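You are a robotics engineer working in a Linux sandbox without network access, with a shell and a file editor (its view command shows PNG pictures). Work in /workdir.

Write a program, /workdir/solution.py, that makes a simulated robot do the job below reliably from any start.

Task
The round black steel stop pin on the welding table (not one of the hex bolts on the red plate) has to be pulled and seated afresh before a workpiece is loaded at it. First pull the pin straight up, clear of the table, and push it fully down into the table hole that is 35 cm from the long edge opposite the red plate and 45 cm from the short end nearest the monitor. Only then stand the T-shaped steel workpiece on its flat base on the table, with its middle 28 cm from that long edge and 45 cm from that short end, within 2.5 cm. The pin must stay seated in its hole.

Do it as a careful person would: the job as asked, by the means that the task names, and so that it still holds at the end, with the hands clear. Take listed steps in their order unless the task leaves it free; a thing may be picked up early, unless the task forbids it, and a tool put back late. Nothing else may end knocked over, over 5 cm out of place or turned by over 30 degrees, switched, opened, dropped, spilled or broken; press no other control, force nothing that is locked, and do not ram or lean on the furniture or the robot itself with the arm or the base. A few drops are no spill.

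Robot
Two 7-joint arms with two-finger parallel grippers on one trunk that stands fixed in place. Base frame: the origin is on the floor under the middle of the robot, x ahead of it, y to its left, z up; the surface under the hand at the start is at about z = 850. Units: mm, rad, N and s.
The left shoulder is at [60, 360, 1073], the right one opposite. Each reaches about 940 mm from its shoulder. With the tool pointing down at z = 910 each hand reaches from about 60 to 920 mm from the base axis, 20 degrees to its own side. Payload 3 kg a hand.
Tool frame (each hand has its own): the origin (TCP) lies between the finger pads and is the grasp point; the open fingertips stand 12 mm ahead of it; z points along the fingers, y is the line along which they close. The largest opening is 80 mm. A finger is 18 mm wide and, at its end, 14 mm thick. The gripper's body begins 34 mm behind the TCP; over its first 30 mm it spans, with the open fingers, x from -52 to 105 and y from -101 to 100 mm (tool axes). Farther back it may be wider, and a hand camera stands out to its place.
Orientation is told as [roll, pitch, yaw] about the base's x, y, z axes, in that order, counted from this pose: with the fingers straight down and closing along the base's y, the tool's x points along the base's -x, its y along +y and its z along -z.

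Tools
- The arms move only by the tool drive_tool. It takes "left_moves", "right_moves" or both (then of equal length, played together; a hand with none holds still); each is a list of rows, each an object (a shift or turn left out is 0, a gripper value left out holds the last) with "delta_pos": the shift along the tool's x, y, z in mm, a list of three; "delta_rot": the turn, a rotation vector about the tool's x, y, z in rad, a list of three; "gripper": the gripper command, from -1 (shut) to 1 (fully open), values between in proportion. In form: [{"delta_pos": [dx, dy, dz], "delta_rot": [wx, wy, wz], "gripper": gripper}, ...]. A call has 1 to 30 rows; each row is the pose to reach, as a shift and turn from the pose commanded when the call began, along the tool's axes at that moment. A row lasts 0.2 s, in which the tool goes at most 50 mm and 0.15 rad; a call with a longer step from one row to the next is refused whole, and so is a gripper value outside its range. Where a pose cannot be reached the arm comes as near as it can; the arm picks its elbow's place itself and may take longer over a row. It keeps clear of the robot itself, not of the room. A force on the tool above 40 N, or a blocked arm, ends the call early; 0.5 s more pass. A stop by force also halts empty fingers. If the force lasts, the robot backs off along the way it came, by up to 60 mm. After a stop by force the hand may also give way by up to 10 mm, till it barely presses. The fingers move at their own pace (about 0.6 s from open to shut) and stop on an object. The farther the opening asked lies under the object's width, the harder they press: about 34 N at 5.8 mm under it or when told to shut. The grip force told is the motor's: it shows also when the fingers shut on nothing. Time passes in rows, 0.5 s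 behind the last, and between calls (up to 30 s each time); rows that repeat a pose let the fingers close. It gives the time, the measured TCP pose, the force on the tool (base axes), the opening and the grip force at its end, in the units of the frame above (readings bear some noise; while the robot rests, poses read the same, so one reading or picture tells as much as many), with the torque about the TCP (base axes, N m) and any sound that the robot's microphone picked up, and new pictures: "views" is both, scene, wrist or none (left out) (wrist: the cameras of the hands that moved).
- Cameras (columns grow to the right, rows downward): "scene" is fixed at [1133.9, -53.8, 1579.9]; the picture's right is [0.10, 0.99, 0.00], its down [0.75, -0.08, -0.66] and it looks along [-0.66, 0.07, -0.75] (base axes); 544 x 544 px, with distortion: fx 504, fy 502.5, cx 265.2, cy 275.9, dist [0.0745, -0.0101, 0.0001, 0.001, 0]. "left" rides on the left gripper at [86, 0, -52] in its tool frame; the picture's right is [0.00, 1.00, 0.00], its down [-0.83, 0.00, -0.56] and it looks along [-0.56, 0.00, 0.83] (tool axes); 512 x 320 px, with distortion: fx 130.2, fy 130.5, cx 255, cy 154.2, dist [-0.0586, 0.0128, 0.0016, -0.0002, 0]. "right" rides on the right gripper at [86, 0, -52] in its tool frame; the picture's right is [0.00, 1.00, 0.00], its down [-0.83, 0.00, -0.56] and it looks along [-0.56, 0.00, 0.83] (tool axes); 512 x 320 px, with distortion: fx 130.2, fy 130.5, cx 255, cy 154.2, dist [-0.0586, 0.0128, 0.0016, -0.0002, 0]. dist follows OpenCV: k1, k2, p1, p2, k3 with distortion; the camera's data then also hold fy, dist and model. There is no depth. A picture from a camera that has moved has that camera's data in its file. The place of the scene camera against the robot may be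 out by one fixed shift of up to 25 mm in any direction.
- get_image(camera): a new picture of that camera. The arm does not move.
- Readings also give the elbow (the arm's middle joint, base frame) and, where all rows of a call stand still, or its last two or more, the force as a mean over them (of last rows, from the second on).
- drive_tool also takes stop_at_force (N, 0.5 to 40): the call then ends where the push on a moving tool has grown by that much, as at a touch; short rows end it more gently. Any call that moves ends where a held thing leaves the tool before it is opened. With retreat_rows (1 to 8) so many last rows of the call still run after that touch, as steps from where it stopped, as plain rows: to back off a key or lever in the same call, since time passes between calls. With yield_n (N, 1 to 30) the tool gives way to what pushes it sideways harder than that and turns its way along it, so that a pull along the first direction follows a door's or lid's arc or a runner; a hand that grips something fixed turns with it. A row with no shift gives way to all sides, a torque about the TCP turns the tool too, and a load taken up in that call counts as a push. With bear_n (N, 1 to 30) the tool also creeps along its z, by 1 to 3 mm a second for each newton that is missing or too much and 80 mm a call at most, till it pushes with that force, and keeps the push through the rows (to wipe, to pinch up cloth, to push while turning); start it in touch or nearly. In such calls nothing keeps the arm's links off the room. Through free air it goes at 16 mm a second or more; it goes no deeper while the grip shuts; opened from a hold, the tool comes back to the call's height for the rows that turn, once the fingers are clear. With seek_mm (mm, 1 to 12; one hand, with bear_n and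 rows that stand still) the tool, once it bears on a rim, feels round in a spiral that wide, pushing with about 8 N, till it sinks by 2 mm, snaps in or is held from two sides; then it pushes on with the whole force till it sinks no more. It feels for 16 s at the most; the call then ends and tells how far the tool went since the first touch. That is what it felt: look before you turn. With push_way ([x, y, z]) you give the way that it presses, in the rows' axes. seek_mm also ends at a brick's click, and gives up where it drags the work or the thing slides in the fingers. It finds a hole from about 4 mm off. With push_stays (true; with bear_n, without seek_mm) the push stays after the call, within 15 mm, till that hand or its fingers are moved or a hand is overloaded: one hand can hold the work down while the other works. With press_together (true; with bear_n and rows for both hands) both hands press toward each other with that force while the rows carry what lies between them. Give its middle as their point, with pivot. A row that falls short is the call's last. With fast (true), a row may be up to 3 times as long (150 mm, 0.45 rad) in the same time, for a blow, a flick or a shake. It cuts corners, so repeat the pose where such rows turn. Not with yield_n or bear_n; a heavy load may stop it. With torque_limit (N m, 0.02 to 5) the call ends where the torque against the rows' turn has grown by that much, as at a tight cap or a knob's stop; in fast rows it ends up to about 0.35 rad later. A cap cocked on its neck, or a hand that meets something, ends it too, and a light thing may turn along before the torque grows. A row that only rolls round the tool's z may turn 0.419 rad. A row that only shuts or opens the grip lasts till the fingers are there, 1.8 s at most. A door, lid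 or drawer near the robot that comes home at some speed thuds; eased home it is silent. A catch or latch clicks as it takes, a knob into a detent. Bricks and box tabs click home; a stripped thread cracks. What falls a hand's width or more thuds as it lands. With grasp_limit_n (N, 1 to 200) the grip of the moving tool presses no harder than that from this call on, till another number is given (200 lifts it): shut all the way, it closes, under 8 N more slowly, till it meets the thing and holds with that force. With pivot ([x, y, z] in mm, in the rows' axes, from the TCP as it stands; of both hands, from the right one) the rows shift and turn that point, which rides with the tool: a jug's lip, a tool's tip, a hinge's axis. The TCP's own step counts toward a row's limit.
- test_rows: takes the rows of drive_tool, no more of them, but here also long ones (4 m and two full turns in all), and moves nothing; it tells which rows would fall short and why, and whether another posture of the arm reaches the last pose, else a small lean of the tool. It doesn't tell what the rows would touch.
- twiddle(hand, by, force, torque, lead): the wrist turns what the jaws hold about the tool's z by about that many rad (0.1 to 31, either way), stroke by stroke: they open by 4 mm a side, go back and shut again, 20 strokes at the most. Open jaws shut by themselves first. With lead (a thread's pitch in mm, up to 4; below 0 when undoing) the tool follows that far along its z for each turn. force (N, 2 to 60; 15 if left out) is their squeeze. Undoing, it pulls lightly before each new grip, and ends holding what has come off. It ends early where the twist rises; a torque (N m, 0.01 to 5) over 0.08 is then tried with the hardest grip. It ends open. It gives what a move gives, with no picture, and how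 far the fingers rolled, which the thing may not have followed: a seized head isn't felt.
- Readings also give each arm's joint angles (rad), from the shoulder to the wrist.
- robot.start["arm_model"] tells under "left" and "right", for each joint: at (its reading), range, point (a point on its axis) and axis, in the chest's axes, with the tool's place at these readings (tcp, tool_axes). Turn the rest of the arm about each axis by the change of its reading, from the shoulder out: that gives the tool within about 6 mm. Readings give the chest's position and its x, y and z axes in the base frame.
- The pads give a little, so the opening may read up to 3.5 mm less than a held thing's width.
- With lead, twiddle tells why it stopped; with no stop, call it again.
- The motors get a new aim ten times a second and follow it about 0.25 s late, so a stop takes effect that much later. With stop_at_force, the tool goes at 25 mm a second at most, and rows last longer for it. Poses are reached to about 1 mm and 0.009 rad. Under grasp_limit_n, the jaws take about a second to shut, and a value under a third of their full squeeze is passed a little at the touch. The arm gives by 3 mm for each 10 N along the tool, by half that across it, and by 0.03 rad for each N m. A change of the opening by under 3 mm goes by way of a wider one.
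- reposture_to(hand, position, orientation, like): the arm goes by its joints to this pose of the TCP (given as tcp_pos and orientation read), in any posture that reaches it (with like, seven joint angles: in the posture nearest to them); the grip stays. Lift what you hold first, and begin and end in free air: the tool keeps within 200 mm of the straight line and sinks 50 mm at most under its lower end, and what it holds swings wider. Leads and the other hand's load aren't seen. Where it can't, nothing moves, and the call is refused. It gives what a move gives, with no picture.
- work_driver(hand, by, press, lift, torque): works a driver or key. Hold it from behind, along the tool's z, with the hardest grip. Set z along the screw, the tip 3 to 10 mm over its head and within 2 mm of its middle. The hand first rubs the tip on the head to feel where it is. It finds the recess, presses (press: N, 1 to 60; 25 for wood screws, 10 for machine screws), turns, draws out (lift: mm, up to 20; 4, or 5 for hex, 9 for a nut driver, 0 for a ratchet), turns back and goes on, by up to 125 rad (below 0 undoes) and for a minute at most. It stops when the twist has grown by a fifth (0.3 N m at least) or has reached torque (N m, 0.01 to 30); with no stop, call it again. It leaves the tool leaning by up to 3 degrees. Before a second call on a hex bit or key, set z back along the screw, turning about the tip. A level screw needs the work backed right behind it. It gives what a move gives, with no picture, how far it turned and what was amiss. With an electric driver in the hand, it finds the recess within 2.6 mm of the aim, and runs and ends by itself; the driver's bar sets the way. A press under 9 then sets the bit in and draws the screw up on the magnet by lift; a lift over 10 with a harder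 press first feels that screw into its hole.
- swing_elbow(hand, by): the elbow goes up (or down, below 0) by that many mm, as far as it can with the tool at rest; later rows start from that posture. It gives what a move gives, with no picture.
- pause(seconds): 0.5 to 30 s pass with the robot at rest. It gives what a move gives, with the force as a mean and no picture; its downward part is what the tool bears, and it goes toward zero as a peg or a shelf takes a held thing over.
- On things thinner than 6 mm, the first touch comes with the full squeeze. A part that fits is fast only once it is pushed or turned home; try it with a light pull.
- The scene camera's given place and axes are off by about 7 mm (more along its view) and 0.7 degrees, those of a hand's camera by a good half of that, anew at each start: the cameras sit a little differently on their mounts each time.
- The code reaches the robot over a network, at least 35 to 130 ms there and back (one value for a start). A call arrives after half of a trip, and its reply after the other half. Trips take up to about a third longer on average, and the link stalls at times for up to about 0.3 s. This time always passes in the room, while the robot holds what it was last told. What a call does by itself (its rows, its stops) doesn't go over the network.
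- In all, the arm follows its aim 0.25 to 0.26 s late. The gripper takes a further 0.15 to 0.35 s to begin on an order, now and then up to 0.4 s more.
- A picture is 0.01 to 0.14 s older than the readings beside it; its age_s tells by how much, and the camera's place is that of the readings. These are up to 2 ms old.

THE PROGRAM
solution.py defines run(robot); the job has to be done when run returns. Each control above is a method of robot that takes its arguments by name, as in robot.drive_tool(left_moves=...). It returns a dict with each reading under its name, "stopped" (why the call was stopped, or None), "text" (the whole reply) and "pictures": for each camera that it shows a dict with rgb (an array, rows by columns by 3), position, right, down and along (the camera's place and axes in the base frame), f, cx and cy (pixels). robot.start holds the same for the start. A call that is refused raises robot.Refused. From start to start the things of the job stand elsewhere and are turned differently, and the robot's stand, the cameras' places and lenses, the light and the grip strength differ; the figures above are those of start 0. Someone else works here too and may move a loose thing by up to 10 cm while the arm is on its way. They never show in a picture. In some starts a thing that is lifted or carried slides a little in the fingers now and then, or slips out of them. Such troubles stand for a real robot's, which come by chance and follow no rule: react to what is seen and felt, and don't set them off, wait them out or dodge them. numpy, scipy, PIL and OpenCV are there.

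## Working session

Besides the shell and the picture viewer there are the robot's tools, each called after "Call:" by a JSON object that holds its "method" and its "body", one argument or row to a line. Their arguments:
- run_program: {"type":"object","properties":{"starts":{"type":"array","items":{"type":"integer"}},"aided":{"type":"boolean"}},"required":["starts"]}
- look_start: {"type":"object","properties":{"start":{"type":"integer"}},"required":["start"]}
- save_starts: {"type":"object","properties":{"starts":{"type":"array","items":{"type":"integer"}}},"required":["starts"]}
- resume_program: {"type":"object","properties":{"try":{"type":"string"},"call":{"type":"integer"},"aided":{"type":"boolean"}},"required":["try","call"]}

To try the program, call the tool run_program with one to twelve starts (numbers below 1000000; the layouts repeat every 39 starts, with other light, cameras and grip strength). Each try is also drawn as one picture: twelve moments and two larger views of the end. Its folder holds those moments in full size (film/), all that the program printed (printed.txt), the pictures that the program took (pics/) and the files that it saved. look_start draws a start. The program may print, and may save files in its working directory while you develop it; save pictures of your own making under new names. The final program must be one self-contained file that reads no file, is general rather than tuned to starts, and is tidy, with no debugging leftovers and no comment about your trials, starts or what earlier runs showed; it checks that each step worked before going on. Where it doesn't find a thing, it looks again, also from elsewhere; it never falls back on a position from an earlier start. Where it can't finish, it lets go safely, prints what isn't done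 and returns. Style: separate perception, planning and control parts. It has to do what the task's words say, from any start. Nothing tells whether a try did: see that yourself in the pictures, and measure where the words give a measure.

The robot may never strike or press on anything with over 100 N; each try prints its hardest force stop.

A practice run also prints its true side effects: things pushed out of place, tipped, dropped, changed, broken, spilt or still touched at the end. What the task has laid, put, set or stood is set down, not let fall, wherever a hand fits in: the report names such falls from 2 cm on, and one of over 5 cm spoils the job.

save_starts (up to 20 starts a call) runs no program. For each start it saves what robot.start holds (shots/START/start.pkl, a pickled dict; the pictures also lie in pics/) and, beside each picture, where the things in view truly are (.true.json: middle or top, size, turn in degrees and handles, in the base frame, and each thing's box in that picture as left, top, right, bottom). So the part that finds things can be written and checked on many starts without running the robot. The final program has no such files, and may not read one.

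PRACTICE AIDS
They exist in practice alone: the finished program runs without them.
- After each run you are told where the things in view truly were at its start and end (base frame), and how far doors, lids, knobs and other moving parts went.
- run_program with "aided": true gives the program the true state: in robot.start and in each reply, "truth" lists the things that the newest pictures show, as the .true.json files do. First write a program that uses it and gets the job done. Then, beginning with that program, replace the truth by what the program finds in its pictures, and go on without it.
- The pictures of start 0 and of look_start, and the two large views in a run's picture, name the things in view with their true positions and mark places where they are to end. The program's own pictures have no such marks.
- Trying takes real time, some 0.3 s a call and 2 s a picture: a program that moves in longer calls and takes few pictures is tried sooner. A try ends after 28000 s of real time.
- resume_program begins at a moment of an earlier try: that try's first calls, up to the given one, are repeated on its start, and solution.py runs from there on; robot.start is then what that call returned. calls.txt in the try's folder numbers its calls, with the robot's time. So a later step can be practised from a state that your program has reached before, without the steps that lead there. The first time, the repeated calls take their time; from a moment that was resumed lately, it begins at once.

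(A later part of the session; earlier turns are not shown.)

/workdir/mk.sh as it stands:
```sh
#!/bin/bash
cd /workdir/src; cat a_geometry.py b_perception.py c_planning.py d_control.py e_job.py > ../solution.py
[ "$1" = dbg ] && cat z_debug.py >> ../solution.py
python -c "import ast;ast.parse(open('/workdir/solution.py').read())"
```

```bash
cd /workdir && cat src/b_perception.py
```

```text
# ======================================================================== perception

class View:
    """A picture. `mount` is the camera's estimated turn and shift; `hand` its hand's pose and opening."""

    def __init__(self, picture, mount, hand=None):
        self.rgb, self.mount = picture["rgb"], mount
        self.place = np.array(picture["position"], float)
        self.axes = np.array([picture["right"], picture["down"], picture["along"]], float).T
        self.focal = np.array([picture["f"], picture.get("fy", picture["f"])])
        self.centre = np.array([picture["cx"], picture["cy"]])
        self.dist = np.array(picture.get("dist", np.zeros(5)), float)
        self.widest = 1.1 * np.linalg.norm((self.centre + 1) / self.focal)
        self.light = np.log(cv2.cvtColor(self.rgb, cv2.COLOR_RGB2GRAY).astype(np.float32) + 10)
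        self.free = self.beside_hand(*hand) if hand else np.ones_like(self.light)
        colour = cv2.GaussianBlur(self.rgb.astype(np.float32), None, 0.7) + 5
        r, g, b = np.moveaxis(colour / np.median(colour[self.free > 0], axis=0), -1, 0)
        self.redness = ((r > 1.35 * g) & (r > 1.35 * b) & (g < 1.25 * b)).astype(np.float32)
        self.holes = np.zeros((0, 2))  # pixels

    def camera(self, mount=None):
        mount = self.mount if mount is None else mount
        return self.place + self.axes @ mount[3:], self.axes @ rot(mount[:3])

    def project(self, points, mount=None):
        place, axes = self.camera(mount)
        local = (points - place) @ axes
        x, y = np.moveaxis(local[..., :2] / np.maximum(local[..., 2:], 1e-3), -1, 0)
        k1, k2, p1, p2, k3 = self.dist
        r2 = np.minimum(x * x + y * y, self.widest ** 2)
        radial = 1 + r2 * (k1 + r2 * (k2 + r2 * k3))
        bent = np.stack([x * radial + 2 * p1 * x * y + p2 * (r2 + 2 * x * x),
                         y * radial + 2 * p2 * x * y + p1 * (r2 + 2 * y * y)], -1)
        seen = (local[..., 2] > 1) & (r2 < self.widest ** 2)
        return np.where(seen[..., None], bent * self.focal + self.centre, -1000.0)

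    def rays(self, pixels):
        bent = ((np.asarray(pixels, float) - self.centre) / self.focal).reshape(-1, 1, 2)
        flat = cv2.undistortPointsIter(bent, np.eye(3), self.dist, None, None, (1, 40, 0))
        return np.c_[flat.reshape(-1, 2), np.ones(len(flat))] @ self.camera()[1].T

    def on_plane(self, pixels, z):
        place, rays = self.camera()[0], self.rays(pixels)
        return place + rays * (z - place[2]) / rays[:, 2:]

    def beside_hand(self, pose, opening):
        """1 where the picture is not taken up by the gripper itself."""
        free = np.ones(self.light.shape, np.uint8)
        for corners in box_corners(hand_boxes(opening)[2:]):
            outline = self.project(pose.p + corners @ pose.R.T)
            cv2.fillConvexPoly(free, cv2.convexHull(outline.astype(np.int32)), 0)
        body_edge = self.project(pose.p + pose.R @ [33, 0, -34])
        free[int(body_edge[1]):] = 0
        return cv2.erode(free, np.ones((11, 11), np.uint8), borderValue=1).astype(np.float32)

    def sample(self, points, image=None):
        """The picture's values at points of the room, and which of the points are in sight."""
        pixels = self.project(points).astype(np.float32)
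        values = cv2.remap(self.light if image is None else image, pixels, None, cv2.INTER_LINEAR,
                           borderMode=cv2.BORDER_REPLICATE)
        return values, cv2.remap(self.free, pixels, None, cv2.INTER_LINEAR) > 0.99

    def sharpness(self, points):
        """Pixels per mm on the table, in the direction in which they are fewest."""
        away = (points - self.place) * [1, 1, 0] + 1e-6
        step = away / np.linalg.norm(away, axis=-1, keepdims=True)
        return np.linalg.norm(self.project(points + step) - self.project(points), axis=-1)


def plane_grid(centre, yaw, half, step):
    """Points of a level plane round `centre`; columns run toward `yaw`, rows to the left of it."""
    along, across = (np.arange(-(size // step), size // step + 1) * step for size in np.broadcast_to(half, 2))
    return (centre + along[None, :, None] * heading(yaw)
            + across[:, None, None] * heading(yaw + np.pi / 2))


def find_holes(view, z):
    """The pixels of round spots on the table's plane that are darker than all round them."""
    step = 2.0
    grid = plane_grid(np.r_[view.place[:2], z], 0, min(800, 4 * (view.place[2] - z)), step)
    light, seen = view.sample(grid)
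    smooth = cv2.GaussianBlur(light, None, 2.5 / step)
    ring = np.zeros((15, 15), np.uint8)
    cv2.circle(ring, (7, 7), 7, 1)
    contrast = cv2.erode(smooth, ring) - cv2.GaussianBlur(light, None, 3.5 / step)
    seen = cv2.erode(seen.astype(np.uint8), np.ones((15, 15), np.uint8), borderValue=0) > 0
    peaks = seen & (contrast > 0.15) & (contrast == cv2.dilate(contrast, np.ones((21, 21), np.uint8)))
    centres = []
    for row, column in np.argwhere(peaks):
        window = np.s_[row - 7:row + 8, column - 7:column + 8]
        patch = np.exp(light[window])
        darkest, around = np.exp(smooth[row, column]), np.exp(smooth[window][ring > 0].min())
        weight = np.clip((around - patch) / (around - darkest), 0.25, 0.75) - 0.25
        if 60 < np.count_nonzero(weight > 0.25) * step ** 2 < 380:
            centres.append((weight[..., None] * grid[window]).sum((0, 1)) / weight.sum())
    centres = np.reshape(centres, (-1, 3))
    return view.project(centres[view.sharpness(centres) > 0.09])


class Lattice:
    """The table's grid of holes, fitted together with the hand cameras' mounts."""

    def __init__(self, mounts):
        self.mounts, self.views = mounts, []
        self.height = TABLE_HEIGHT
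        self.state = None  # a hole's x, y and z, and the bearing of the rows

    def point(self, index, state=None):
        state = self.state if state is None else state
        return state[:3] + HOLE_PITCH * index @ [heading(state[3]), heading(state[3] + np.pi / 2)]

    def index(self, points):
        axes = np.array([heading(self.state[3]), heading(self.state[3] + np.pi / 2)])
        return (points - self.state[:3]) @ axes.T / HOLE_PITCH

    def table(self, corner, u_step, v_step):
        """The table with its corner at a grid index and its sides along two grid steps."""
        origin = self.point(corner)
        return Table(origin, *(unit(self.point(corner + step) - origin) for step in (u_step, v_step)))

    def matches(self, view, tolerance=3.0):
        """The grid indices and the pixels of the spots in a view that lie on the grid."""
        if not len(view.holes):
            return np.zeros((0, 2)), view.holes
        index = self.index(view.on_plane(view.holes, self.state[2]))
        on_table = np.linalg.norm(index - index.round(), axis=1) * HOLE_PITCH
        in_picture = np.linalg.norm(view.project(self.point(index.round())) - view.holes, axis=1)
        near = (on_table < 5 * tolerance) | (in_picture < tolerance) & (on_table < 10 * tolerance)
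        return index.round()[near], view.holes[near]

    def add(self, view):
        view.holes = find_holes(view, self.height)
        self.views.append(view)
        if self.state is not None or self.guess(view):
            self.adjust()

    def guess(self, view):
        """A first grid from the turn at which the spots repeat best."""
        if len(view.holes) < 15:
            return False
        spots = view.on_plane(view.holes, self.height)
        middle = np.median(spots, axis=0)
        angles = np.radians(np.arange(0, 180, 0.25))
        phases = np.exp(2j * np.pi * (spots - middle)[:, :2] @ [np.cos(angles), np.sin(angles)] / HOLE_PITCH)
        first, second = phases.mean(0).reshape(2, -1)
        best = np.argmax(abs(first) + abs(second))
        if min(abs(first[best]), abs(second[best])) < 0.5:
            return False
        shift = np.angle([first[best], second[best]]) / (2 * np.pi)
        self.state = np.r_[self.point(shift, np.r_[middle, angles[best]]), angles[best]]
        return True

    def adjust(self):
        sightings = [(view, *self.matches(view)) for view in self.views]
        sides = list(self.mounts)
        owner = {id(self.mounts[side]): i for i, side in enumerate(sides)}
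        spread = np.array([0.006, 0.006, 0.006, 4, 4, 8])

        def residuals(x):
            state, mounts = x[:4], x[4:].reshape(-1, 6)
            errors = np.concatenate([(view.project(self.point(index, state), mounts[owner[id(view.mount)]])
                                      - pixels).ravel() / 0.3 for view, index, pixels in sightings])
            tempered = np.sign(errors) * np.sqrt(np.log1p(errors ** 2))
            return np.r_[tempered, (mounts / spread).ravel(), (state[2] - self.height) / 0.5]

        start = np.r_[self.state, np.concatenate([self.mounts[side] for side in sides])]
        scale = np.r_[3, 3, 3, 0.005, np.tile(spread, len(sides))]
        x = optimize.least_squares(residuals, start, x_scale=scale, max_nfev=25, ftol=1e-5).x
        self.state = x[:4]
        for side, mount in zip(sides, x[4:].reshape(-1, 6)):
            self.mounts[side][:] = mount


def find_outline(lattice):
    """Which part of the grid is the table: a corner and the ways along the short and the long side."""
    span = 24
    index = np.stack(np.mgrid[-span:span + 1, -span:span + 1], -1)
    nodes = lattice.point(index)
    votes = np.zeros(index.shape[:2])
    for view in lattice.views:
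        found = lattice.matches(view)[0].astype(int) + span
        if len(found) < 8:
            continue
        samples = [view.sample(lattice.point(index + shift)) for shift in product((-0.3, 0, 0.3), repeat=2)]
        light = np.median([values for values, _ in samples], axis=0)
        sharpness = view.sharpness(nodes)
        seen = np.all([seen for _, seen in samples], axis=0) & (sharpness > 0.03)
        bright = light > np.median(light[tuple(found.T)]) + 0.45
        vote = seen * np.where(bright, -1.0, np.where(sharpness > 0.15, 0, 0.3))
        vote[tuple(found.T)] = 1.5
        votes += vote
    fits = []
    for long_side in (0, 1):
        shape = np.array(TABLE_SIZE[::-1] if long_side == 0 else TABLE_SIZE) // HOLE_PITCH
        sums = np.lib.stride_tricks.sliding_window_view(votes, shape).sum((2, 3))
        fits += [(score, first, long_side) for first, score in np.ndenumerate(sums)]
    (best, first, long_side), (second, _, _) = sorted(fits)[:-3:-1]
    if best - second < 8:
        return None
    return np.array(first) - span - 0.5, np.eye(2)[1 - long_side], np.eye(2)[long_side]


def red_side(views, table):
    """1 if the red plate lies at the table's far long edge, -1 if at the near one, else None."""
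    step, (width, length) = 5, TABLE_SIZE
    u, v = np.meshgrid(np.arange(0, width, step), np.arange(0, length, step))
    red, looks = np.zeros(u.shape), np.zeros(u.shape)
    for view in views:
        redness, seen = view.sample(table.point(u, v) + 15 * UP, view.redness)
        red += seen * redness
        looks += seen
    red = red > looks / 3
    near, far = (red[part].sum() * step ** 2 for part in (u < width / 3, u > 2 * width / 3))
    if max(near, far) < max(15000, 3 * min(near, far)):
        return None
    return 1 if far > near else -1


def is_upright_rectangle(view, contour):
    """Whether an outline has four straight sides, as an upright rectangle would show them."""
    outline = contour[:, 0]
    corners = cv2.approxPolyDP(cv2.convexHull(contour), 0.04 * cv2.arcLength(contour, True), True)[:, 0]
    if len(corners) != 4:
        return False
    first, *others = sorted(np.abs(outline - corner).sum(1).argmin() for corner in corners)
    rays = np.roll(view.rays(outline), -first, axis=0)
    rays /= np.linalg.norm(rays, axis=1, keepdims=True)
    normals = []
    for side in np.split(rays, np.array(others) - first):
        if len(side) < 10:
            return False
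        normal = np.linalg.svd(side[2:-2], full_matrices=False)[2][2]
        if np.percentile(abs(side[2:-2] @ normal), 80) * view.focal[0] > 0.7 + len(side) / 150:
            return False
        normals.append(normal)
    normals = np.roll(normals, int(abs(normals[0][2]) > abs(normals[1][2])), axis=0)
    level = np.cross(normals[1], normals[3])
    return abs(normals[::2, 2]).max() < 0.2 and abs(level[2]) < 0.3 * np.linalg.norm(level)


def find_screen(view):
    """The ray to a lit screen: a bright rectangle with a picture on it, in a black frame."""
    wall = np.percentile(view.light[view.free > 0], 75)
    dip = cv2.morphologyEx(view.light, cv2.MORPH_BLACKHAT, np.ones((7, 7), np.uint8))
    darkest = cv2.erode(view.light, np.ones((7, 7), np.uint8))
    for level in (0.5, 0.3, 0.2, 0.12):
        bright = ((dip < level) & (view.light > wall - 0.6)).astype(np.uint8)
        _, labels, stats, _ = cv2.connectedComponentsWithStats(bright, connectivity=4)
        for label in 1 + np.flatnonzero(stats[1:, cv2.CC_STAT_AREA] > 200):
            contour = cv2.findContours((labels == label).astype(np.uint8), cv2.RETR_EXTERNAL,
                                       cv2.CHAIN_APPROX_NONE)[0][0]
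            ray = unit(view.rays(contour.mean(0))[0])
            inside = cv2.drawContours(np.zeros_like(bright), [contour], 0, 1, -1)
            content = view.light[cv2.erode(inside, np.ones((5, 5), np.uint8)) > 0]
            if ray[2] < -0.25 or len(content) < 80:
                continue
            dim, lit = np.percentile(content, (8, 75))
            frame = np.percentile(darkest[contour[:, 0, 1], contour[:, 0, 0]], 70)
            if lit > wall - 0.05 and dim < lit - 0.2 and frame < lit - 1 and is_upright_rectangle(view, contour):
                return ray
    return None


def monitor_side(views, table, sightings):
    """1 if so many views show the monitor at the table's end v = 0, -1 if at the other, else None."""
    votes = 0
    for view in views:
        ray = find_screen(view)
        if ray is not None:
            v = table.coords(view.place + np.outer((500, 1500), ray))[:, 1]
            votes += np.sign(TABLE_SIZE[1] / 2 - v).sum() / 2
    return np.sign(votes) if abs(votes) >= sightings else None


def find_frame(lattice, sightings):
    """The table's corner and steps on the grid, counted as the job counts them; None if unsure."""
    outline = find_outline(lattice) if lattice.state is not None else None
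    if outline is None:
        return None
    corner, *steps = outline
    table = lattice.table(*outline)
    signs = red_side(lattice.views, table), monitor_side(lattice.views, table, sightings)
    if None in signs:
        return None
    for sign, step, size in zip(signs, steps, TABLE_SIZE):
        corner = corner + (sign < 0) * step * size / HOLE_PITCH
    return corner, signs[0] * steps[0], signs[1] * steps[1]


def pin_contrast(view, feet):
    """How much darker than both its flanks a pin's side would be at each foot; NaN if out of sight."""
    sight = view.camera()[0] - feet
    front = sight * [1, 1, 0] / np.linalg.norm(sight[:, :2], axis=1, keepdims=True)
    angles = np.radians(np.linspace(-50, 50, 5))
    plan = np.r_[[(5, -19), (5, -17)], HEAD_RADIUS * np.c_[np.cos(angles), np.sin(angles)], [(5, 17), (5, 19)]]
    columns = feet[:, None] + plan @ np.stack([front, np.cross(UP, front)], 1)
    points = columns[:, :, None] + np.linspace(10, HEAD_HEIGHT - 2, 9)[:, None] * UP
    light, seen = view.sample(points.reshape(len(feet), -1, 3))
    left, side, right = np.split(light, (18, 63), axis=1)
    rays = points[:, 2:7].reshape(len(feet), -1, 3) - view.camera()[0]
    behind = sight[:, None] - rays * sight[:, None, 2:] / rays[..., 2:]
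    telling = gap(behind, 0) > HOLE_RADIUS + 3  # an open hole would be dark as well
    ranked = np.sort(np.where(telling, side, np.inf), axis=1)
    dark = ranked[np.arange(len(feet)), telling.sum(1) * 2 // 5]
    usable = seen.all(1) & (view.sharpness(feet) > 0.1) & (telling.sum(1) > 15)
    return np.where(usable, np.minimum(np.median(left, 1), np.median(right, 1)) - dark, np.nan)


def pin_evidence(lattice, views, feet):
    """For each hole, how much speaks for a pin in it: a dark head, no open hole, no red plate."""
    total, weights = np.zeros(len(feet)), np.full(len(feet), 0.15)
    index = lattice.index(feet).round()
    for view in views:
        contrast, weight = pin_contrast(view, feet), np.minimum(view.sharpness(feet), 0.5)
        found = (index[:, None] == lattice.matches(view, 0.5)[0]).all(2).any(1)
        colour, _ = view.sample(feet[:, None] + [25 * heading(k) + 15 * UP for k in range(6)], view.redness)
        value = np.clip(contrast, -0.1, 0.6) - 0.3 * (found & (weight > 0.25)) - (colour.mean(1) > 0.3)
        total += np.nan_to_num(weight * value)
        weights += weight * np.isfinite(value)
    return total / weights


def edge_strength(gradient, length, step):
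    """The contrast of edges that run along the rows, averaged over pieces of the given length."""
    pieces = cv2.blur(gradient, (int(length / step) | 1, 1))
    return np.tanh(pieces / 0.05)


def tee_scores(view, centre, yaw, half, step):
    """How well the workpiece's edges fit a view, for each of its places on a level grid."""
    def gradients(height):
        light, seen = view.sample(plane_grid(centre + height * UP, yaw, half + np.array([100, 30]), step))
        seen = cv2.erode(seen.astype(np.uint8), np.ones((3, 3), np.uint8))
        return [seen * part for part in np.gradient(cv2.GaussianBlur(light, None, 1.0 / step), step)]

    def shifted(image, along, across):
        size = int(half // step) * 2 + 1
        middle = ((image.shape[1] - 1) / 2 + along / step, (image.shape[0] - 1) / 2 + across / step)
        return cv2.getRectSubPix(image.astype(np.float32), (size, size), middle)

    def line(image, across):
        return np.mean([shifted(image, along, across) for along in (-64, -32, 0, 32, 64)], axis=0)

    (top, top_ends), (base, base_ends) = gradients(TEE_HEIGHT), gradients(TEE_PLATE)
    top, base = edge_strength(top, 32, step), abs(edge_strength(base, 32, step))
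    top_ends, base_ends = edge_strength(top_ends.T, 4, step).T, abs(edge_strength(base_ends.T, 30, step).T)
    end, plate = TEE_LENGTH / 2, TEE_PLATE / 2
    stripe = line(np.maximum(top, -0.3), -plate) + line(np.maximum(-top, -0.3), plate)
    sides = line(base, -TEE_WIDTH / 2) + line(base, TEE_WIDTH / 2)
    ends = shifted(base_ends, -end, 0) + shifted(base_ends, end, 0)
    tips = shifted(top_ends, -end, 0) - shifted(top_ends, end, 0)
    return (stripe + 0.6 * sides + 0.25 * ends + 0.15 * tips) / 4


def match_tee(view, centre, yaws, half, step, allowed):
    best = (-np.inf, None)
    for yaw in yaws:
        places = plane_grid(centre, yaw, half, step)
        scores = tee_scores(view, centre, yaw, half, step) * allowed(places)
        peak = np.unravel_index(scores.argmax(), scores.shape)
        if scores[peak] > best[0]:
            best = scores[peak], Tee(places[peak], yaw)
    return best


def find_tee(view, near, radius, allowed):
    """How well the standing workpiece fits a view, and where, at the allowed places round `near`."""
    _, tee = match_tee(view, near, np.radians(np.arange(0, 180, 3)), radius, 2.5, allowed)
    return match_tee(view, tee.centre, tee.yaw + np.radians(np.arange(-3, 3.1, 0.5)), 14, 1.0, allowed)
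```

```bash
cd /workdir && cat dev/summ.py dev/show.py; ls runs | tail -8; d=$(ls -d runs/021_* | head -1); ls $d; cut -c1-200 $d/dbg.txt
```

```text
import sys,glob,re,os
for d in sorted(glob.glob(f'/workdir/runs/{sys.argv[1]}*'),key=lambda d:int(d.split('start')[-1])):
    L=open(d+'/dbg.txt').read().split('\n');ev=[]
    n=lambda k:sum(k in l for l in L)
    tees=[l.split()[2] for l in L if '# find_tee' in l];pins=[l.split('[')[1].split()[0].strip(']') for l in L if '# pin_evidence' in l]
    tops=[l.split()[-1] for l in L if '# feel_pin_top' in l];off=None
    for l in L:
        if not re.match(r'\d+ ',l): continue
        tag=l.split()[2];k=l.split()[0]
        if 'passed its limit' in l: ev.append('40N@'+k+':'+tag.split('/')[-2])
        elif 'stopped in' in l and 'changed by as much' not in l: ev.append('STOP@'+k+':'+l.split('): ')[-1][:40])
        elif 'stopped in' in l and (tag.endswith('move_tee') or re.search('(carry_pin|lift_tee|grasp_pin)/feel',tag)): ev.append('touch@'+k+':'+re.sub(r':\d+','',tag).split('/',1)[1])
        m=re.search(r'pin\[(-?\d+), (-?\d+), (\d+)\],[-\d.]+,(\d+)',l);z=re.search(r'\[[-\d.]+, [-\d.]+, ([\d.]+)\]',l)
        if m and re.search('carry_pin|enter',tag):
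            o=float(z.group(1))-int(m.group(3))
            if off is not None and o-off>3.5: ev.append('pinslide@%s:%.0f'%(k,o-off))
            off=o
    print(d.split('start')[-1],'fr',n('# find_frame'),'pin',','.join(pins),'hook',sum(bool(re.search(r'hook(:\d+)?/feel',l)) for l in L),'push',n('push_home'),'top',','.join(tops),'tee',','.join(t[1:] for t in tees),*ev)
import sys,re
d,a,b=sys.argv[1],int(sys.argv[2]),int(sys.argv[3]);on=False
for l in open(f'/workdir/runs/{d}/dbg.txt'):
    m=re.match(r'(\d+) ',l)
    if m: on=a<=int(m.group(1))<=b
    if on:
        l=l.rstrip().replace(', ',',').replace('stopped in row','STOP').replace(' (right hand)','').replace(' (left hand)','').replace('the force on the tool changed by as much as was asked','touch')
        l=re.sub(r'touch.*','touch',l);l=re.sub(r':\d+/','/',l)
        if len(sys.argv)>4: l=re.sub(r' ?'+{'pin':'tee','tee':'pin'}[sys.argv[4]]+r'\[[^ ]*','',l)
        print(l[:210])
020_start136
020_start137
020_start138
020_start139
020_start140
021_start130
021_start134
021_start137
calls.txt
dbg.txt
film
film.png
log.pkl
pics
printed.txt
solution.py
1 r survey:994/use/travel 2.6 [420.7, -401.7, 1182.5] [0.002, -0.002, 0.0] F [-0.2, 0.2, 0.1] w 0.0 20.9 | pin[750, 250, 855],180.0,0 tee[936, -131, 875],180.0,0 | 
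2 l survey:998/look/travel 4.9 [441.7, 166.6, 1272.1] [0.002, 0.0, -0.47] F [-0.7, -0.3, 0.0] w 80.2 0.0 | pin[750, 250, 855],180.0,0 tee[936, -131, 875],180.0,0 | 
   # find_frame False
3 l survey:998/look/travel 8.0 [445.5, 164.6, 1272.7] [-0.002, -1.099, -0.468] F [-0.1, 0.2, 0.3] w 80.2 0.1 | pin[750, 250, 855],180.0,0 tee[936, -131, 875],180.0,0 | 
   # find_frame False
4 l survey:998/look/travel 11.3 [442.7, 166.4, 1273.0] [0.002, -1.101, 0.031] F [-0.0, 0.1, -0.1] w 80.2 0.1 | pin[750, 250, 855],180.0,0 tee[936, -131, 875],180.0,0 | 
   # find_frame True
5 l look_at:972/look/travel 16.3 [731.1, 101.1, 1071.1] [-0.002, -0.003, -1.223] F [0.4, 0.3, -0.1] w 80.2 0.2 | pin[750, 250, 855],180.0,0 tee[936, -131, 875],180.0,0 | 
   # pin_evidence [0.48 0.04 0.01] [751.  248.2 851.5]
6 l look_at:972/look/travel 20.8 [670.4, 189.0, 1012.9] [-0.005, 0.0, 0.641] F [0.3, -0.2, -0.0] w 80.2 0.1 | pin[750, 250, 855],180.0,0 tee[936, -131, 875],180.0,0 | 
   # pin_evidence [0.42] [750.6 248.5 851.4]
   # find_tee 0.93 [ 943.7 -130.5  851.4] 89.0
7 l look_at:970/use/travel 30.6 [418.6, 399.5, 1182.3] [0.002, -0.002, 0.003] F [1.1, -0.2, -1.4] w 80.2 0.0 | pin[750, 250, 855],180.0,0 tee[936, -131, 875],180.0,0 | 
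8 r look_at:972/look/travel 34.0 [795.0, -166.8, 1020.0] [-0.002, -0.002, 0.255] F [0.5, 0.1, 0.1] w 79.6 0.1 | pin[750, 250, 855],180.0,0 tee[936, -131, 875],180.0,0 | 
   # find_tee 0.82 [ 936.2 -133.   851.4] 90.0
9 r approach_pin:1062/use/travel 39.2 [421.5, -399.5, 1186.3] [-0.003, 0.007, -0.003] F [-0.3, -0.6, -0.9] w 79.6 0.2 | pin[750, 250, 855],180.0,0 tee[936, -131, 875],180.0,0 | 
10 l approach_pin:1065/look/travel 42.8 [748.9, 46.9, 960.9] [0.005, 0.004, -0.159] F [0.7, -0.3, 0.2] w 80.2 0.1 | pin[750, 250, 855],180.0,0 tee[936, -131, 875],180.0,0 | 
11 l approach_pin:1065/look/travel 45.4 [751.9, 248.9, 959.9] [-0.003, -0.002, -0.164] F [-0.1, 0.4, -0.2] w 80.2 0.0 | pin[750, 250, 855],180.0,0 tee[936, -131, 875],180.0,0 | 
   # find_tee 0.46 [727.7 130.2 851.3] -0.5
12 l feel_pin_top:801/settle/travel 48.6 [751.6, 250.1, 931.6] [-0.004, 0.002, -0.162] F [-0.1, 0.2, -0.3] w 0.1 21.2 | pin[750, 250, 855],180.0,0 tee[936, -131, 875],180.0,0 | 
13 l feel_pin_top:801/settle/travel 49.5 [750.2, 248.0, 931.7] [0.003, -0.002, -0.162] F [-0.2, 0.2, 0.5] w 0.1 21.5 | pin[750, 250, 855],180.0,0 tee[936, -131, 875],180.0,0 | 
14 l g:1242/feel_pin_top/feel 52.1 [750.8, 248.5, 908.2] [0.003, -0.002, -0.162] F [-0.4, -0.1, -0.1] w 0.1 21.2 | pin[750, 250, 855],180.0,0 tee[936, -131, 875],180.0,0 | 
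15 l g:1242/feel_pin_top/feel 57.1 [750.5, 248.7, 898.2] [0.003, -0.002, -0.162] F [-0.1, 0.6, 0.7] w 0.1 20.9 | pin[750, 250, 855],180.0,0 tee[936, -131, 875],180.0,0 | stopped in row 22 (left hand):
16 l g:1242/feel_pin_top/travel 58.2 [750.5, 248.4, 930.8] [-0.003, 0.0, -0.162] F [-0.2, -0.4, -0.2] w 0.1 20.8 | pin[750, 250, 855],180.0,0 tee[936, -131, 875],180.0,0 | 
   # feel_pin_top 898.2
17 l move_pin:1083/settle/travel 59.7 [749.4, 249.0, 911.3] [-0.003, -0.001, -0.162] F [0.1, 0.3, -0.2] w 43.9 0.1 | pin[750, 250, 855],180.0,0 tee[936, -131, 875],180.0,0 | 
18 l reseat_pin:1101/move_pin/feel 63.1 [751.0, 248.9, 871.4] [-0.003, -0.001, -0.162] F [-0.1, 0.4, 0.1] w 43.9 0.1 | pin[750, 250, 855],180.0,0 tee[936, -131, 875],180.0,0 | 
19 l reseat_pin:1101/move_pin/grip 64.8 [751.1, 249.4, 871.6] [-0.003, -0.001, -0.162] F [0.3, 1.1, 0.2] w 24.7 26.5 | pin[750, 250, 855],-180.0,0 tee[936, -131, 875],180.0,0 | 
20 l seat:904/carry/feel 67.6 [750.9, 249.5, 915.6] [-0.003, -0.001, -0.162] F [0.2, -0.1, -1.7] w 24.7 26.9 | pin[750, 250, 899],-180.0,0 tee[936, -131, 875],180.0,0 | 
21 l seat:904/carry/feel 74.1 [751.3, 102.6, 916.5] [-0.003, -0.001, -0.162] F [0.3, 0.2, -0.9] w 24.7 26.9 | pin[750, 103, 900],-180.0,0 tee[936, -131, 875],180.0,0 | 
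22 l seat:904/carry/feel 76.9 [750.2, 48.0, 914.4] [-0.003, -0.001, -0.162] F [0.1, -0.4, -2.3] w 24.7 26.7 | pin[749, 48, 898],-180.0,0 tee[936, -131, 875],180.0,0 | 
23 l carry:858/settle/travel 77.6 [750.5, 48.4, 914.6] [-0.003, -0.001, -0.162] F [-0.2, -0.1, -1.6] w 24.7 27.1 | pin[749, 49, 898],-180.0,0 tee[936, -131, 875],180.0,0 | 
24 l enter:890/touch_down/feel 82.6 [750.5, 48.6, 897.5] [-0.003, -0.001, -0.162] F [-0.4, 0.0, 0.8] w 24.7 27.6 | pin[749, 49, 881],-180.0,0 tee[936, -131, 875],180.0,0 | stopped in row 22 (left hand
25 l enter:895/hook/travel 83.5 [750.3, 48.5, 902.7] [0.0, 0.007, -0.162] F [0.3, -0.1, -1.9] w 24.4 27.0 | pin[749, 49, 886],-180.0,1 tee[936, -131, 875],180.0,0 | 
26 l hook:872/settle/travel 84.9 [751.5, 56.0, 901.3] [-0.26, 0.002, -0.166] F [-0.6, 0.4, -1.1] w 24.4 27.1 | pin[750, 52, 885],180.0,15 tee[936, -131, 875],180.0,0 | 
27 l seat:904/enter/hook 86.0 [751.5, 56.0, 901.3] [-0.258, 0.002, -0.168] F [0.1, 0.2, -1.5] w 24.4 27.0 | pin[750, 52, 885],180.0,15 tee[936, -131, 875],180.0,0 | 
28 l enter:895/hook/feel 88.2 [751.3, 55.9, 896.9] [-0.258, 0.004, -0.168] F [0.1, 0.3, -2.4] w 24.4 26.7 | pin[750, 52, 881],180.0,15 tee[936, -131, 875],180.0,0 | stopped in row 8 (left hand): the f
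29 l seat:904/enter/hook 91.8 [753.6, 62.2, 893.4] [-0.297, 0.0, -0.166] F [-0.1, -2.1, 3.3] w 24.4 27.4 | pin[752, 58, 878],180.0,17 tee[936, -131, 875],180.0,0 | 
30 l seat:904/enter/straighten 92.9 [752.7, 58.7, 894.9] [-0.201, -0.002, -0.159] F [-2.4, -0.7, 5.9] w 24.4 27.2 | pin[751, 56, 879],-180.0,12 tee[936, -131, 875],180.0,0 | 
31 l seat:904/enter/straighten 94.1 [752.4, 55.8, 895.3] [-0.132, -0.002, -0.159] F [0.8, -1.7, 4.9] w 24.4 27.3 | pin[751, 54, 879],-179.0,8 tee[936, -131, 875],180.0,0 | 
32 l seat:904/enter/straighten 95.2 [751.8, 53.7, 894.7] [-0.087, -0.003, -0.157] F [0.8, -1.0, 4.0] w 24.4 26.7 | pin[751, 52, 878],-179.0,5 tee[936, -131, 875],180.0,0 | 
33 l seat:904/enter/straighten 96.4 [751.8, 51.6, 893.0] [-0.04, 0.003, -0.157] F [-1.1, -1.7, 2.4] w 24.4 27.2 | pin[751, 51, 877],-179.0,3 tee[936, -131, 875],180.0,0 | 
34 l seat:904/enter/straighten 97.5 [751.4, 49.6, 890.5] [0.003, 0.0, -0.157] F [-0.3, -3.4, -1.3] w 24.4 26.6 | pin[750, 50, 874],-179.0,0 tee[936, -131, 875],180.0,0 | 
35 l seat:904/enter/straighten 98.7 [751.4, 49.7, 889.9] [0.005, 0.0, -0.157] F [-0.6, -1.5, -1.2] w 24.4 26.8 | pin[750, 50, 873],-179.0,0 tee[936, -131, 875],180.0,0 | 
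36 l move_pin:1087/seat/feel 104.8 [751.0, 49.5, 871.3] [0.003, -0.005, -0.157] F [-0.1, 0.1, 0.7] w 24.4 26.9 | pin[750, 50, 855],-179.0,0 tee[936, -131, 875],180.0,0 | stopped in row 28 (left hand):
37 l move_pin:1092/release/grip 106.3 [751.0, 49.5, 871.3] [0.003, -0.005, -0.157] F [-0.2, -0.1, -0.1] w 44.3 0.1 | pin[750, 50, 855],-179.0,0 tee[936, -131, 875],180.0,0 | 
38 l release:792/rise/travel 107.5 [751.9, 49.9, 930.4] [0.003, -0.005, -0.157] F [0.4, 0.3, -0.1] w 44.3 0.0 | pin[750, 50, 855],-179.0,0 tee[936, -131, 875],180.0,0 | 
39 l feel_pin_top:801/settle/travel 109.2 [750.3, 47.6, 931.5] [-0.004, -0.002, -0.162] F [0.1, 0.1, -0.1] w 0.1 20.1 | pin[750, 50, 855],-179.0,0 tee[936, -131, 875],180.0,0 | 
40 l g:1242/feel_pin_top/feel 111.7 [748.9, 48.1, 908.1] [-0.004, -0.002, -0.162] F [-0.1, -0.8, 0.3] w 0.1 19.3 | pin[750, 50, 855],-179.0,0 tee[936, -131, 875],180.0,0 | 
41 l g:1242/feel_pin_top/feel 117.2 [749.9, 48.4, 898.3] [0.0, 0.004, -0.163] F [0.4, -0.2, 0.5] w 0.1 19.9 | pin[750, 50, 855],-179.0,0 tee[936, -131, 875],180.0,0 | stopped in row 25 (left hand): th
42 l g:1242/feel_pin_top/travel 118.4 [749.7, 48.7, 930.3] [-0.002, -0.006, -0.162] F [0.0, 0.3, -0.4] w 0.1 19.7 | pin[750, 50, 855],-179.0,0 tee[936, -131, 875],180.0,0 | 
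   # feel_pin_top 898.3
43 l use:965/rise/travel 119.4 [750.0, 49.0, 980.5] [-0.003, -0.006, -0.162] F [-0.4, -0.5, -0.4] w 0.1 19.8 | pin[750, 50, 855],-179.0,0 tee[936, -131, 875],180.0,0 | 
44 l look_at:970/use/travel 122.3 [418.8, 400.3, 1180.0] [0.003, -0.009, -0.004] F [0.7, 0.1, -0.3] w 0.1 19.5 | pin[750, 50, 855],-179.0,0 tee[936, -131, 875],180.0,0 | 
45 r look_at:972/look/travel 126.4 [798.7, -168.3, 1020.7] [0.002, 0.0, 0.251] F [0.2, 0.0, 0.0] w 79.6 0.1 | pin[750, 50, 855],-179.0,0 tee[936, -131, 875],180.0,0 | 
   # find_tee 0.82 [ 936.2 -133.   851.4] 90.0
   # plan_tee right roll 33 off 0 open 70 firm False
46 r hover_over_tee:1121/look/travel 132.6 [893.1, -132.3, 941.6] [-0.578, 0.0, 1.571] F [0.1, -0.1, 0.2] w 69.3 0.1 | pin[750, 50, 855],-179.0,0 tee[964, -177, 875],178.0,0 | 
   # find_tee 0.78 [ 964.  -177.   851.4] 87.0
   # plan_tee right roll 36 off -24 open 60 firm False
47 r hover_over_tee:1118/rise/travel 134.9 [893.0, -132.0, 980.8] [-0.576, 0.0, 1.571] F [0.5, -0.3, 0.0] w 69.3 0.1 | pin[750, 50, 855],-179.0,0 tee[964, -177, 875],178.0,0 | 
48 r hover_over_tee:1121/look/travel 136.7 [916.9, -208.3, 939.3] [-0.632, -0.112, 1.601] F [0.2, -0.4, -0.0] w 59.6 0.1 | pin[750, 50, 855],-179.0,0 tee[964, -177, 875],178.0,0 | 
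   # find_tee 0.79 [ 963.9 -178.   851.4] 87.0
49 r lift_tee:1131/settle/travel 138.8 [917.7, -206.3, 940.4] [-0.632, -0.112, 1.601] F [0.5, 0.0, -0.4] w 59.6 0.0 | pin[750, 50, 855],-179.0,0 tee[964, -177, 875],178.0,0 | 
50 r lift_tee:1131/settle/travel 139.7 [917.1, -207.4, 939.3] [-0.632, -0.112, 1.601] F [0.7, -1.0, 0.2] w 59.6 0.2 | pin[750, 50, 855],-179.0,0 tee[964, -177, 875],178.0,0 | 
51 r move_tee:1165/lift_tee/feel 143.6 [952.4, -200.8, 891.9] [-0.632, -0.112, 1.601] F [-0.6, 0.3, -0.3] w 59.6 0.0 | pin[750, 50, 855],-179.0,0 tee[964, -177, 875],178.0,0 | 
52 r move_tee:1165/lift_tee/grip 145.6 [952.3, -201.6, 899.2] [-0.637, -0.115, 1.595] F [-0.3, -0.6, 5.8] w 13.3 27.1 | pin[750, 50, 855],-179.0,0 tee[959, -177, 876],177.0,4 | 
53 r place_tee:1177/move_tee/lift_tee 148.5 [923.1, -198.9, 916.3] [-0.634, -0.111, 1.599] F [-0.1, 0.1, -6.1] w 6.1 27.0 | pin[750, 50, 855],-179.0,0 tee[940, -175, 895],177.0,36 | 
54 r run:944/place_tee/move_tee 153.6 [813.4, -200.9, 915.9] [-0.003, -0.138, 1.567] F [1.0, 0.2, -6.7] w 6.1 27.2 | pin[750, 50, 855],-179.0,0 tee[814, -176, 889],180.0,0 | 
55 r place_tee:1177/move_tee/set_down_tee 154.9 [813.4, -201.4, 916.2] [-0.005, -0.138, 1.567] F [-0.1, 0.1, -6.4] w 6.1 26.9 | pin[750, 50, 855],-179.0,0 tee[813, -176, 889],180.0,0 | 
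56 r move_tee:1170/set_down_tee/feel 159.7 [814.5, -201.2, 901.7] [-0.004, -0.143, 1.566] F [1.6, 0.3, -4.9] w 6.1 27.1 | pin[750, 50, 855],-179.0,0 tee[814, -176, 875],180.0,0 | stopped in row 21 (ri
57 r move_tee:1170/set_down_tee/grip 161.3 [814.5, -201.2, 901.7] [-0.004, -0.143, 1.566] F [-0.1, -0.2, -0.7] w 35.7 0.0 | pin[750, 50, 855],-179.0,0 tee[814, -176, 875],180.0,0 | 
58 r set_down_tee:1149/rise/travel 162.8 [813.7, -200.9, 981.3] [-0.004, -0.143, 1.566] F [-0.4, 0.6, 0.4] w 35.7 0.2 | pin[750, 50, 855],-179.0,0 tee[814, -176, 875],180.0,0 | 
59 r look_at:972/look/travel 166.2 [772.7, -210.4, 1022.0] [0.0, 0.0, 0.209] F [-0.2, 0.2, 0.1] w 80.0 0.1 | pin[750, 50, 855],-179.0,0 tee[814, -176, 875],180.0,0 | 
   # find_tee 0.86 [ 815.4 -177.9  851.4] 90.0
   # plan_tee right roll 0 off 0 open 44 firm True
60 r hover_over_tee:1121/look/travel 172.5 [814.4, -177.0, 943.8] [0.005, 0.003, 1.569] F [-0.0, 0.1, 0.0] w 44.1 0.0 | pin[750, 50, 855],-179.0,0 tee[814, -176, 875],180.0,0 | 
   # find_tee 0.83 [ 815.4 -176.4  851.4] 89.0
61 r lift_tee:1131/settle/travel 174.5 [815.4, -178.3, 942.4] [0.002, -0.004, 1.578] F [1.1, 0.2, -0.5] w 44.1 0.0 | pin[750, 50, 855],-179.0,0 tee[814, -176, 875],180.0,0 | 
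62 r move_tee:1165/lift_tee/feel 178.0 [816.2, -177.7, 883.3] [0.002, -0.004, 1.578] F [-0.1, 0.6, -0.1] w 44.1 0.2 | pin[750, 50, 855],-179.0,0 tee[814, -176, 875],180.0,0 | 
63 r move_tee:1165/lift_tee/grip 179.6 [816.2, -177.8, 883.4] [-0.003, 0.0, 1.578] F [0.0, -0.2, -0.0] w 6.1 26.7 | pin[750, 50, 855],-179.0,0 tee[816, -176, 875],-180.0,0 | 
64 r place_tee:1177/move_tee/lift_tee 181.7 [815.6, -178.2, 901.4] [-0.005, 0.002, 1.58] F [0.1, 0.0, -6.4] w 6.1 27.0 | pin[750, 50, 855],-179.0,0 tee[816, -176, 893],-180.0,0 | 
65 r run:944/place_tee/move_tee 188.4 [681.9, -174.1, 900.8] [-0.007, 0.002, 1.579] F [0.8, 0.2, -5.5] w 6.1 26.8 | pin[750, 50, 855],-179.0,0 tee[682, -172, 892],-180.0,0 | 
66 r run:944/place_tee/move_tee 195.0 [680.7, -26.4, 900.2] [-0.006, 0.002, 1.579] F [0.7, 0.4, -6.9] w 6.1 26.9 | pin[750, 50, 855],-179.0,0 tee[681, -25, 892],-180.0,0 | 
67 r run:944/place_tee/move_tee 198.6 [680.5, 47.1, 900.1] [-0.006, 0.002, 1.579] F [-0.3, -0.7, -6.5] w 6.1 27.1 | pin[750, 50, 855],-179.0,0 tee[681, 49, 892],-180.0,0 | 
68 r place_tee:1177/move_tee/set_down_tee 199.9 [680.4, 47.2, 900.2] [-0.007, 0.002, 1.58] F [-0.1, 0.0, -6.4] w 6.1 26.8 | pin[750, 50, 855],-179.0,0 tee[680, 49, 892],-180.0,0 | 
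69 r move_tee:1170/set_down_tee/feel 205.2 [679.9, 47.9, 883.7] [-0.004, 0.0, 1.579] F [-2.5, 0.2, 0.6] w 5.3 20.1 | pin[750, 50, 855],-179.0,0 tee[680, 49, 875],-180.0,0 | stopped in row 23 (right ha
70 r move_tee:1170/set_down_tee/grip 206.7 [679.9, 47.8, 883.8] [-0.002, 0.0, 1.574] F [-0.0, -0.1, -0.6] w 36.0 0.1 | pin[750, 50, 855],-179.0,0 tee[680, 49, 875],-180.0,0 | 
71 r set_down_tee:1149/rise/travel 208.1 [678.9, 49.4, 979.4] [-0.002, 0.0, 1.574] F [-0.9, 0.0, -0.6] w 36.0 0.1 | pin[750, 50, 855],-179.0,0 tee[680, 49, 875],-180.0,0 | 
72 r look_at:972/look/travel 210.9 [646.7, 22.4, 1022.7] [0.005, -0.003, 0.579] F [-0.2, -0.2, 0.1] w 80.0 0.0 | pin[750, 50, 855],-179.0,0 tee[680, 49, 875],-180.0,0 | 
   # find_tee 0.97 [680.4  48.7 851.1] 91.0
   # RESULT The pin is seated in its hole and the workpiece stands at it.
```

```bash
cd /workdir && sed -i "s/re.search('(carry_pin|lift_tee|grasp_pin)\/feel',tag)/re.search(r'(carry|lift_tee|move_pin)(:\\\\d+)?\/feel',tag)/; s/re.search('carry_pin|enter',tag)/re.search('carry|touch_down',tag)/" dev/summ.py && grep -n "carry" dev/summ.py && python dev/summ.py 021 && ./mk.sh dbg
```

```text
12:        elif 'stopped in' in l and (tag.endswith('move_tee') or re.search(r'(carry|lift_tee|move_pin)(:\d+)?/feel',tag)): ev.append('touch@'+k+':'+re.sub(r':\d+','',tag).split('/',1)[1])
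14:        if m and re.search('carry|touch_down',tag):
130 fr 3 pin 0.48,0.42 hook 1 push 0 top 898.2,898.3 tee .93,.82,.46,.82,.78,.79,.86,.83,.97
134 fr 3 pin 0.41,0.36 hook 1 push 0 top 898.4,898.2 tee .89,.74,.41,.79,.86,.85
137 fr 3 pin 0.5,0.42 hook 1 push 0 top 898.3,898.1 tee .94,.82,.41,.78,.60,.75,.84,.95
```

Call:
{"method": "run_program", "body": {
  "starts": [141,142,143,144,145,146,147,148,149,150,151,152],
  "aided": true
}}

```text
start 141: the program ran to its end; ended at 169 s after 58 calls; force stops 0; side effects: none; picture: runs/022_start141/film.png
truly, at the start (base frame, mm): steel stop pin middle [750.0, 250.0, 855.0], turned 180.0 degrees; fifth row seventh column table hole top [750.0, 50.0, 824.0], turned 180.0 degrees; tacked steel tee middle [805.0, -95.0, 875.0], turned 180.0 degrees; welding table middle [900.0, -250.0, 425.0], turned 180.0 degrees
truly, at the end (base frame, mm): steel stop pin middle [750.0, 50.0, 855.0], turned -180.0 degrees; fifth row seventh column table hole top [750.0, 50.0, 824.0], turned 180.0 degrees; tacked steel tee middle [679.0, 51.0, 875.0], turned -180.0 degrees; welding table middle [900.0, -250.0, 425.0], turned 180.0 degrees
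ok

start 142: the program ran to its end; ended at 167 s after 62 calls; force stops 0; side effects: none; picture: runs/022_start142/film.png
truly, at the start (base frame, mm): steel stop pin middle [750.0, 200.0, 855.0], turned 180.0 degrees; fifth row seventh column table hole top [750.0, 0.0, 824.0], turned 180.0 degrees; tacked steel tee middle [748.0, -173.0, 875.0], turned 180.0 degrees; welding table middle [900.0, -300.0, 425.0], turned 180.0 degrees
truly, at the end (base frame, mm): steel stop pin middle [750.0, 0.0, 855.0], turned 179.0 degrees; fifth row seventh column table hole top [750.0, 0.0, 824.0], turned 180.0 degrees; tacked steel tee middle [681.0, -11.0, 875.0], turned 180.0 degrees; welding table middle [900.0, -300.0, 425.0], turned 180.0 degrees
ok

start 143: the program ran to its end; ended at 248 s after 84 calls; force stops 0; side effects: none; picture: runs/022_start143/film.png
truly, at the start (base frame, mm): steel stop pin middle [750.0, 250.0, 855.0], turned 180.0 degrees; fifth row seventh column table hole top [750.0, 50.0, 824.0], turned 180.0 degrees; tacked steel tee middle [724.0, -258.0, 875.0], turned 180.0 degrees; welding table middle [900.0, -250.0, 425.0], turned 180.0 degrees
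truly, at the end (base frame, mm): steel stop pin middle [750.0, 50.0, 855.0], turned -179.0 degrees; fifth row seventh column table hole top [750.0, 50.0, 824.0], turned 180.0 degrees; tacked steel tee middle [680.0, 49.0, 875.0], turned -180.0 degrees; welding table middle [900.0, -250.0, 425.0], turned 180.0 degrees
ok

start 144: the program ran to its end; ended at 188 s after 63 calls; force stops 0; side effects: none; picture: runs/022_start144/film.png
truly, at the start (base frame, mm): steel stop pin middle [750.0, 300.0, 855.0], turned 180.0 degrees; fifth row seventh column table hole top [750.0, 100.0, 824.0], turned 180.0 degrees; tacked steel tee middle [848.0, 34.0, 875.0], turned 180.0 degrees; welding table middle [900.0, -200.0, 425.0], turned 180.0 degrees
truly, at the end (base frame, mm): steel stop pin middle [750.0, 100.0, 855.0], turned -179.0 degrees; fifth row seventh column table hole top [750.0, 100.0, 824.0], turned 180.0 degrees; tacked steel tee middle [677.0, 101.0, 875.0], turned -180.0 degrees; welding table middle [900.0, -200.0, 425.0], turned 180.0 degrees
ok

start 145: the program ran to its end; ended at 246 s after 90 calls; force stops 0; side effects: none; picture: runs/022_start145/film.png
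truly, at the start (base frame, mm): steel stop pin middle [750.0, 200.0, 855.0], turned 180.0 degrees; fifth row seventh column table hole top [750.0, 0.0, 824.0], turned 180.0 degrees; tacked steel tee middle [741.0, -179.0, 875.0], turned 180.0 degrees; welding table middle [900.0, -300.0, 425.0], turned 180.0 degrees
truly, at the end (base frame, mm): steel stop pin middle [750.0, 0.0, 855.0], turned 179.0 degrees; fifth row seventh column table hole top [750.0, 0.0, 824.0], turned 180.0 degrees; tacked steel tee middle [680.0, 0.0, 875.0], turned 180.0 degrees; welding table middle [900.0, -300.0, 425.0], turned 180.0 degrees
ok

start 146: the program ran to its end; ended at 228 s after 82 calls; force stops 0; side effects: none; picture: runs/022_start146/film.png
truly, at the start (base frame, mm): steel stop pin middle [566.0, -71.0, 855.0], turned -135.0 degrees; fifth row seventh column table hole top [707.0, -212.0, 824.0], turned -135.0 degrees; tacked steel tee middle [939.0, -83.0, 875.0], turned -135.0 degrees; welding table middle [1025.0, -318.0, 425.0], turned -135.0 degrees
truly, at the end (base frame, mm): steel stop pin middle [707.0, -212.0, 855.0], turned -134.0 degrees; fifth row seventh column table hole top [707.0, -212.0, 824.0], turned -135.0 degrees; tacked steel tee middle [658.0, -261.0, 875.0], turned -135.0 degrees; welding table middle [1025.0, -318.0, 425.0], turned -135.0 degrees
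ok

start 147: the program ran to its end; ended at 221 s after 72 calls; force stops 0; side effects: none; picture: runs/022_start147/film.png
truly, at the start (base frame, mm): steel stop pin middle [750.0, 150.0, 855.0], turned 180.0 degrees; fifth row seventh column table hole top [750.0, -50.0, 824.0], turned 180.0 degrees; tacked steel tee middle [869.0, -239.0, 875.0], turned 180.0 degrees; welding table middle [900.0, -350.0, 425.0], turned 180.0 degrees
truly, at the end (base frame, mm): steel stop pin middle [750.0, -50.0, 855.0], turned 179.0 degrees; fifth row seventh column table hole top [750.0, -50.0, 824.0], turned 180.0 degrees; tacked steel tee middle [680.0, -51.0, 875.0], turned -180.0 degrees; welding table middle [900.0, -350.0, 425.0], turned 180.0 degrees
ok

start 148: the program ran to its end; ended at 172 s after 61 calls; force stops 0; side effects: none; picture: runs/022_start148/film.png
truly, at the start (base frame, mm): steel stop pin middle [750.0, 300.0, 855.0], turned -180.0 degrees; fifth row seventh column table hole top [750.0, 100.0, 824.0], turned -180.0 degrees; tacked steel tee middle [708.0, -169.0, 875.0], turned -180.0 degrees; welding table middle [900.0, -200.0, 425.0], turned -180.0 degrees
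truly, at the end (base frame, mm): steel stop pin middle [750.0, 100.0, 855.0], turned 180.0 degrees; fifth row seventh column table hole top [750.0, 100.0, 824.0], turned -180.0 degrees; tacked steel tee middle [679.0, 100.0, 875.0], turned 180.0 degrees; welding table middle [900.0, -200.0, 425.0], turned -180.0 degrees; pliers handle middle [526.0, -645.0, 856.0], turned to -0.0 degrees (shut 24.0, open 0.0); welding pliers middle [542.0, -672.0, 857.0], turned -173.0 degrees
truly, parts that move: pliers handle turns from 24 (shut) to 0 (open) degrees: -0 at the start, -0 to -0 on the way, -0 at the end
ok

start 149: the program ran to its end; ended at 272 s after 100 calls; force stops 0; side effects: none; picture: runs/022_start149/film.png
truly, at the start (base frame, mm): steel stop pin middle [750.0, 300.0, 855.0], turned 180.0 degrees; fifth row seventh column table hole top [750.0, 100.0, 824.0], turned 180.0 degrees; tacked steel tee middle [889.0, -70.0, 875.0], turned 180.0 degrees; welding table middle [900.0, -200.0, 425.0], turned 180.0 degrees
truly, at the end (base frame, mm): steel stop pin middle [750.0, 100.0, 855.0], turned -179.0 degrees; fifth row seventh column table hole top [750.0, 100.0, 824.0], turned 180.0 degrees; tacked steel tee middle [679.0, 99.0, 875.0], turned -180.0 degrees; welding table middle [900.0, -200.0, 425.0], turned 180.0 degrees; pliers handle middle [525.0, -648.0, 856.0], turned to -0.0 degrees (shut 24.0, open 0.0); welding pliers middle [541.0, -675.0, 857.0], turned -173.0 degrees
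truly, parts that move: pliers handle turns from 24 (shut) to 0 (open) degrees: -0 at the start, -0 to -0 on the way, -0 at the end
ok

start 150: the program ran to its end; ended at 415 s after 135 calls; force stops 0; side effects: none; picture: runs/022_start150/film.png
truly, at the start (base frame, mm): steel stop pin middle [800.0, 250.0, 855.0], turned 180.0 degrees; fifth row seventh column table hole top [800.0, 50.0, 824.0], turned 180.0 degrees; tacked steel tee middle [850.0, -12.0, 875.0], turned 180.0 degrees; welding table middle [950.0, -250.0, 425.0], turned 180.0 degrees
truly, at the end (base frame, mm): steel stop pin middle [800.0, 50.0, 855.0], turned -169.0 degrees; fifth row seventh column table hole top [800.0, 50.0, 824.0], turned 180.0 degrees; tacked steel tee middle [833.0, 57.0, 875.0], turned -174.0 degrees; welding table middle [950.0, -250.0, 425.0], turned 180.0 degrees; pliers handle middle [575.0, -599.0, 856.0], turned to -0.0 degrees (shut 24.0, open 0.0); welding pliers middle [591.0, -626.0, 857.0], turned -173.0 degrees
truly, parts that move: pliers handle turns from 24 (shut) to 0 (open) degrees: -0 at the start, -0 to -0 on the way, -0 at the end
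Stopped: the workpiece could not be brought to its place. Not done: stand the workpiece in

start 151: the program ran to its end; ended at 214 s after 72 calls; force stops 0; side effects: none; picture: runs/022_start151/film.png
truly, at the start (base frame, mm): steel stop pin middle [750.0, 300.0, 855.0], turned 180.0 degrees; fifth row seventh column table hole top [750.0, 100.0, 824.0], turned 180.0 degrees; tacked steel tee middle [772.0, -206.0, 875.0], turned 180.0 degrees; welding table middle [900.0, -200.0, 425.0], turned 180.0 degrees
truly, at the end (base frame, mm): steel stop pin middle [750.0, 100.0, 855.0], turned -180.0 degrees; fifth row seventh column table hole top [750.0, 100.0, 824.0], turned 180.0 degrees; tacked steel tee middle [678.0, 99.0, 875.0], turned 180.0 degrees; welding table middle [900.0, -200.0, 425.0], turned 180.0 degrees
ok

start 152: the program ran to its end; ended at 171 s after 57 calls; force stops 0; side effects: none; picture: runs/022_start152/film.png
truly, at the start (base frame, mm): steel stop pin middle [750.0, 250.0, 855.0], turned 180.0 degrees; fifth row seventh column table hole top [750.0, 50.0, 824.0], turned 180.0 degrees; tacked steel tee middle [756.0, -159.0, 875.0], turned 180.0 degrees; welding table middle [900.0, -250.0, 425.0], turned 180.0 degrees
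truly, at the end (base frame, mm): steel stop pin middle [750.0, 50.0, 855.0], turned -179.0 degrees; fifth row seventh column table hole top [750.0, 50.0, 824.0], turned 180.0 degrees; tacked steel tee middle [679.0, 50.0, 875.0], turned -180.0 degrees; welding table middle [900.0, -250.0, 425.0], turned 180.0 degrees
truly, parts that move: pliers handle turns from 24 (shut) to 0 (open) degrees: -0 at the start, -0 to -0 on the way, -0 at the end
ok
```

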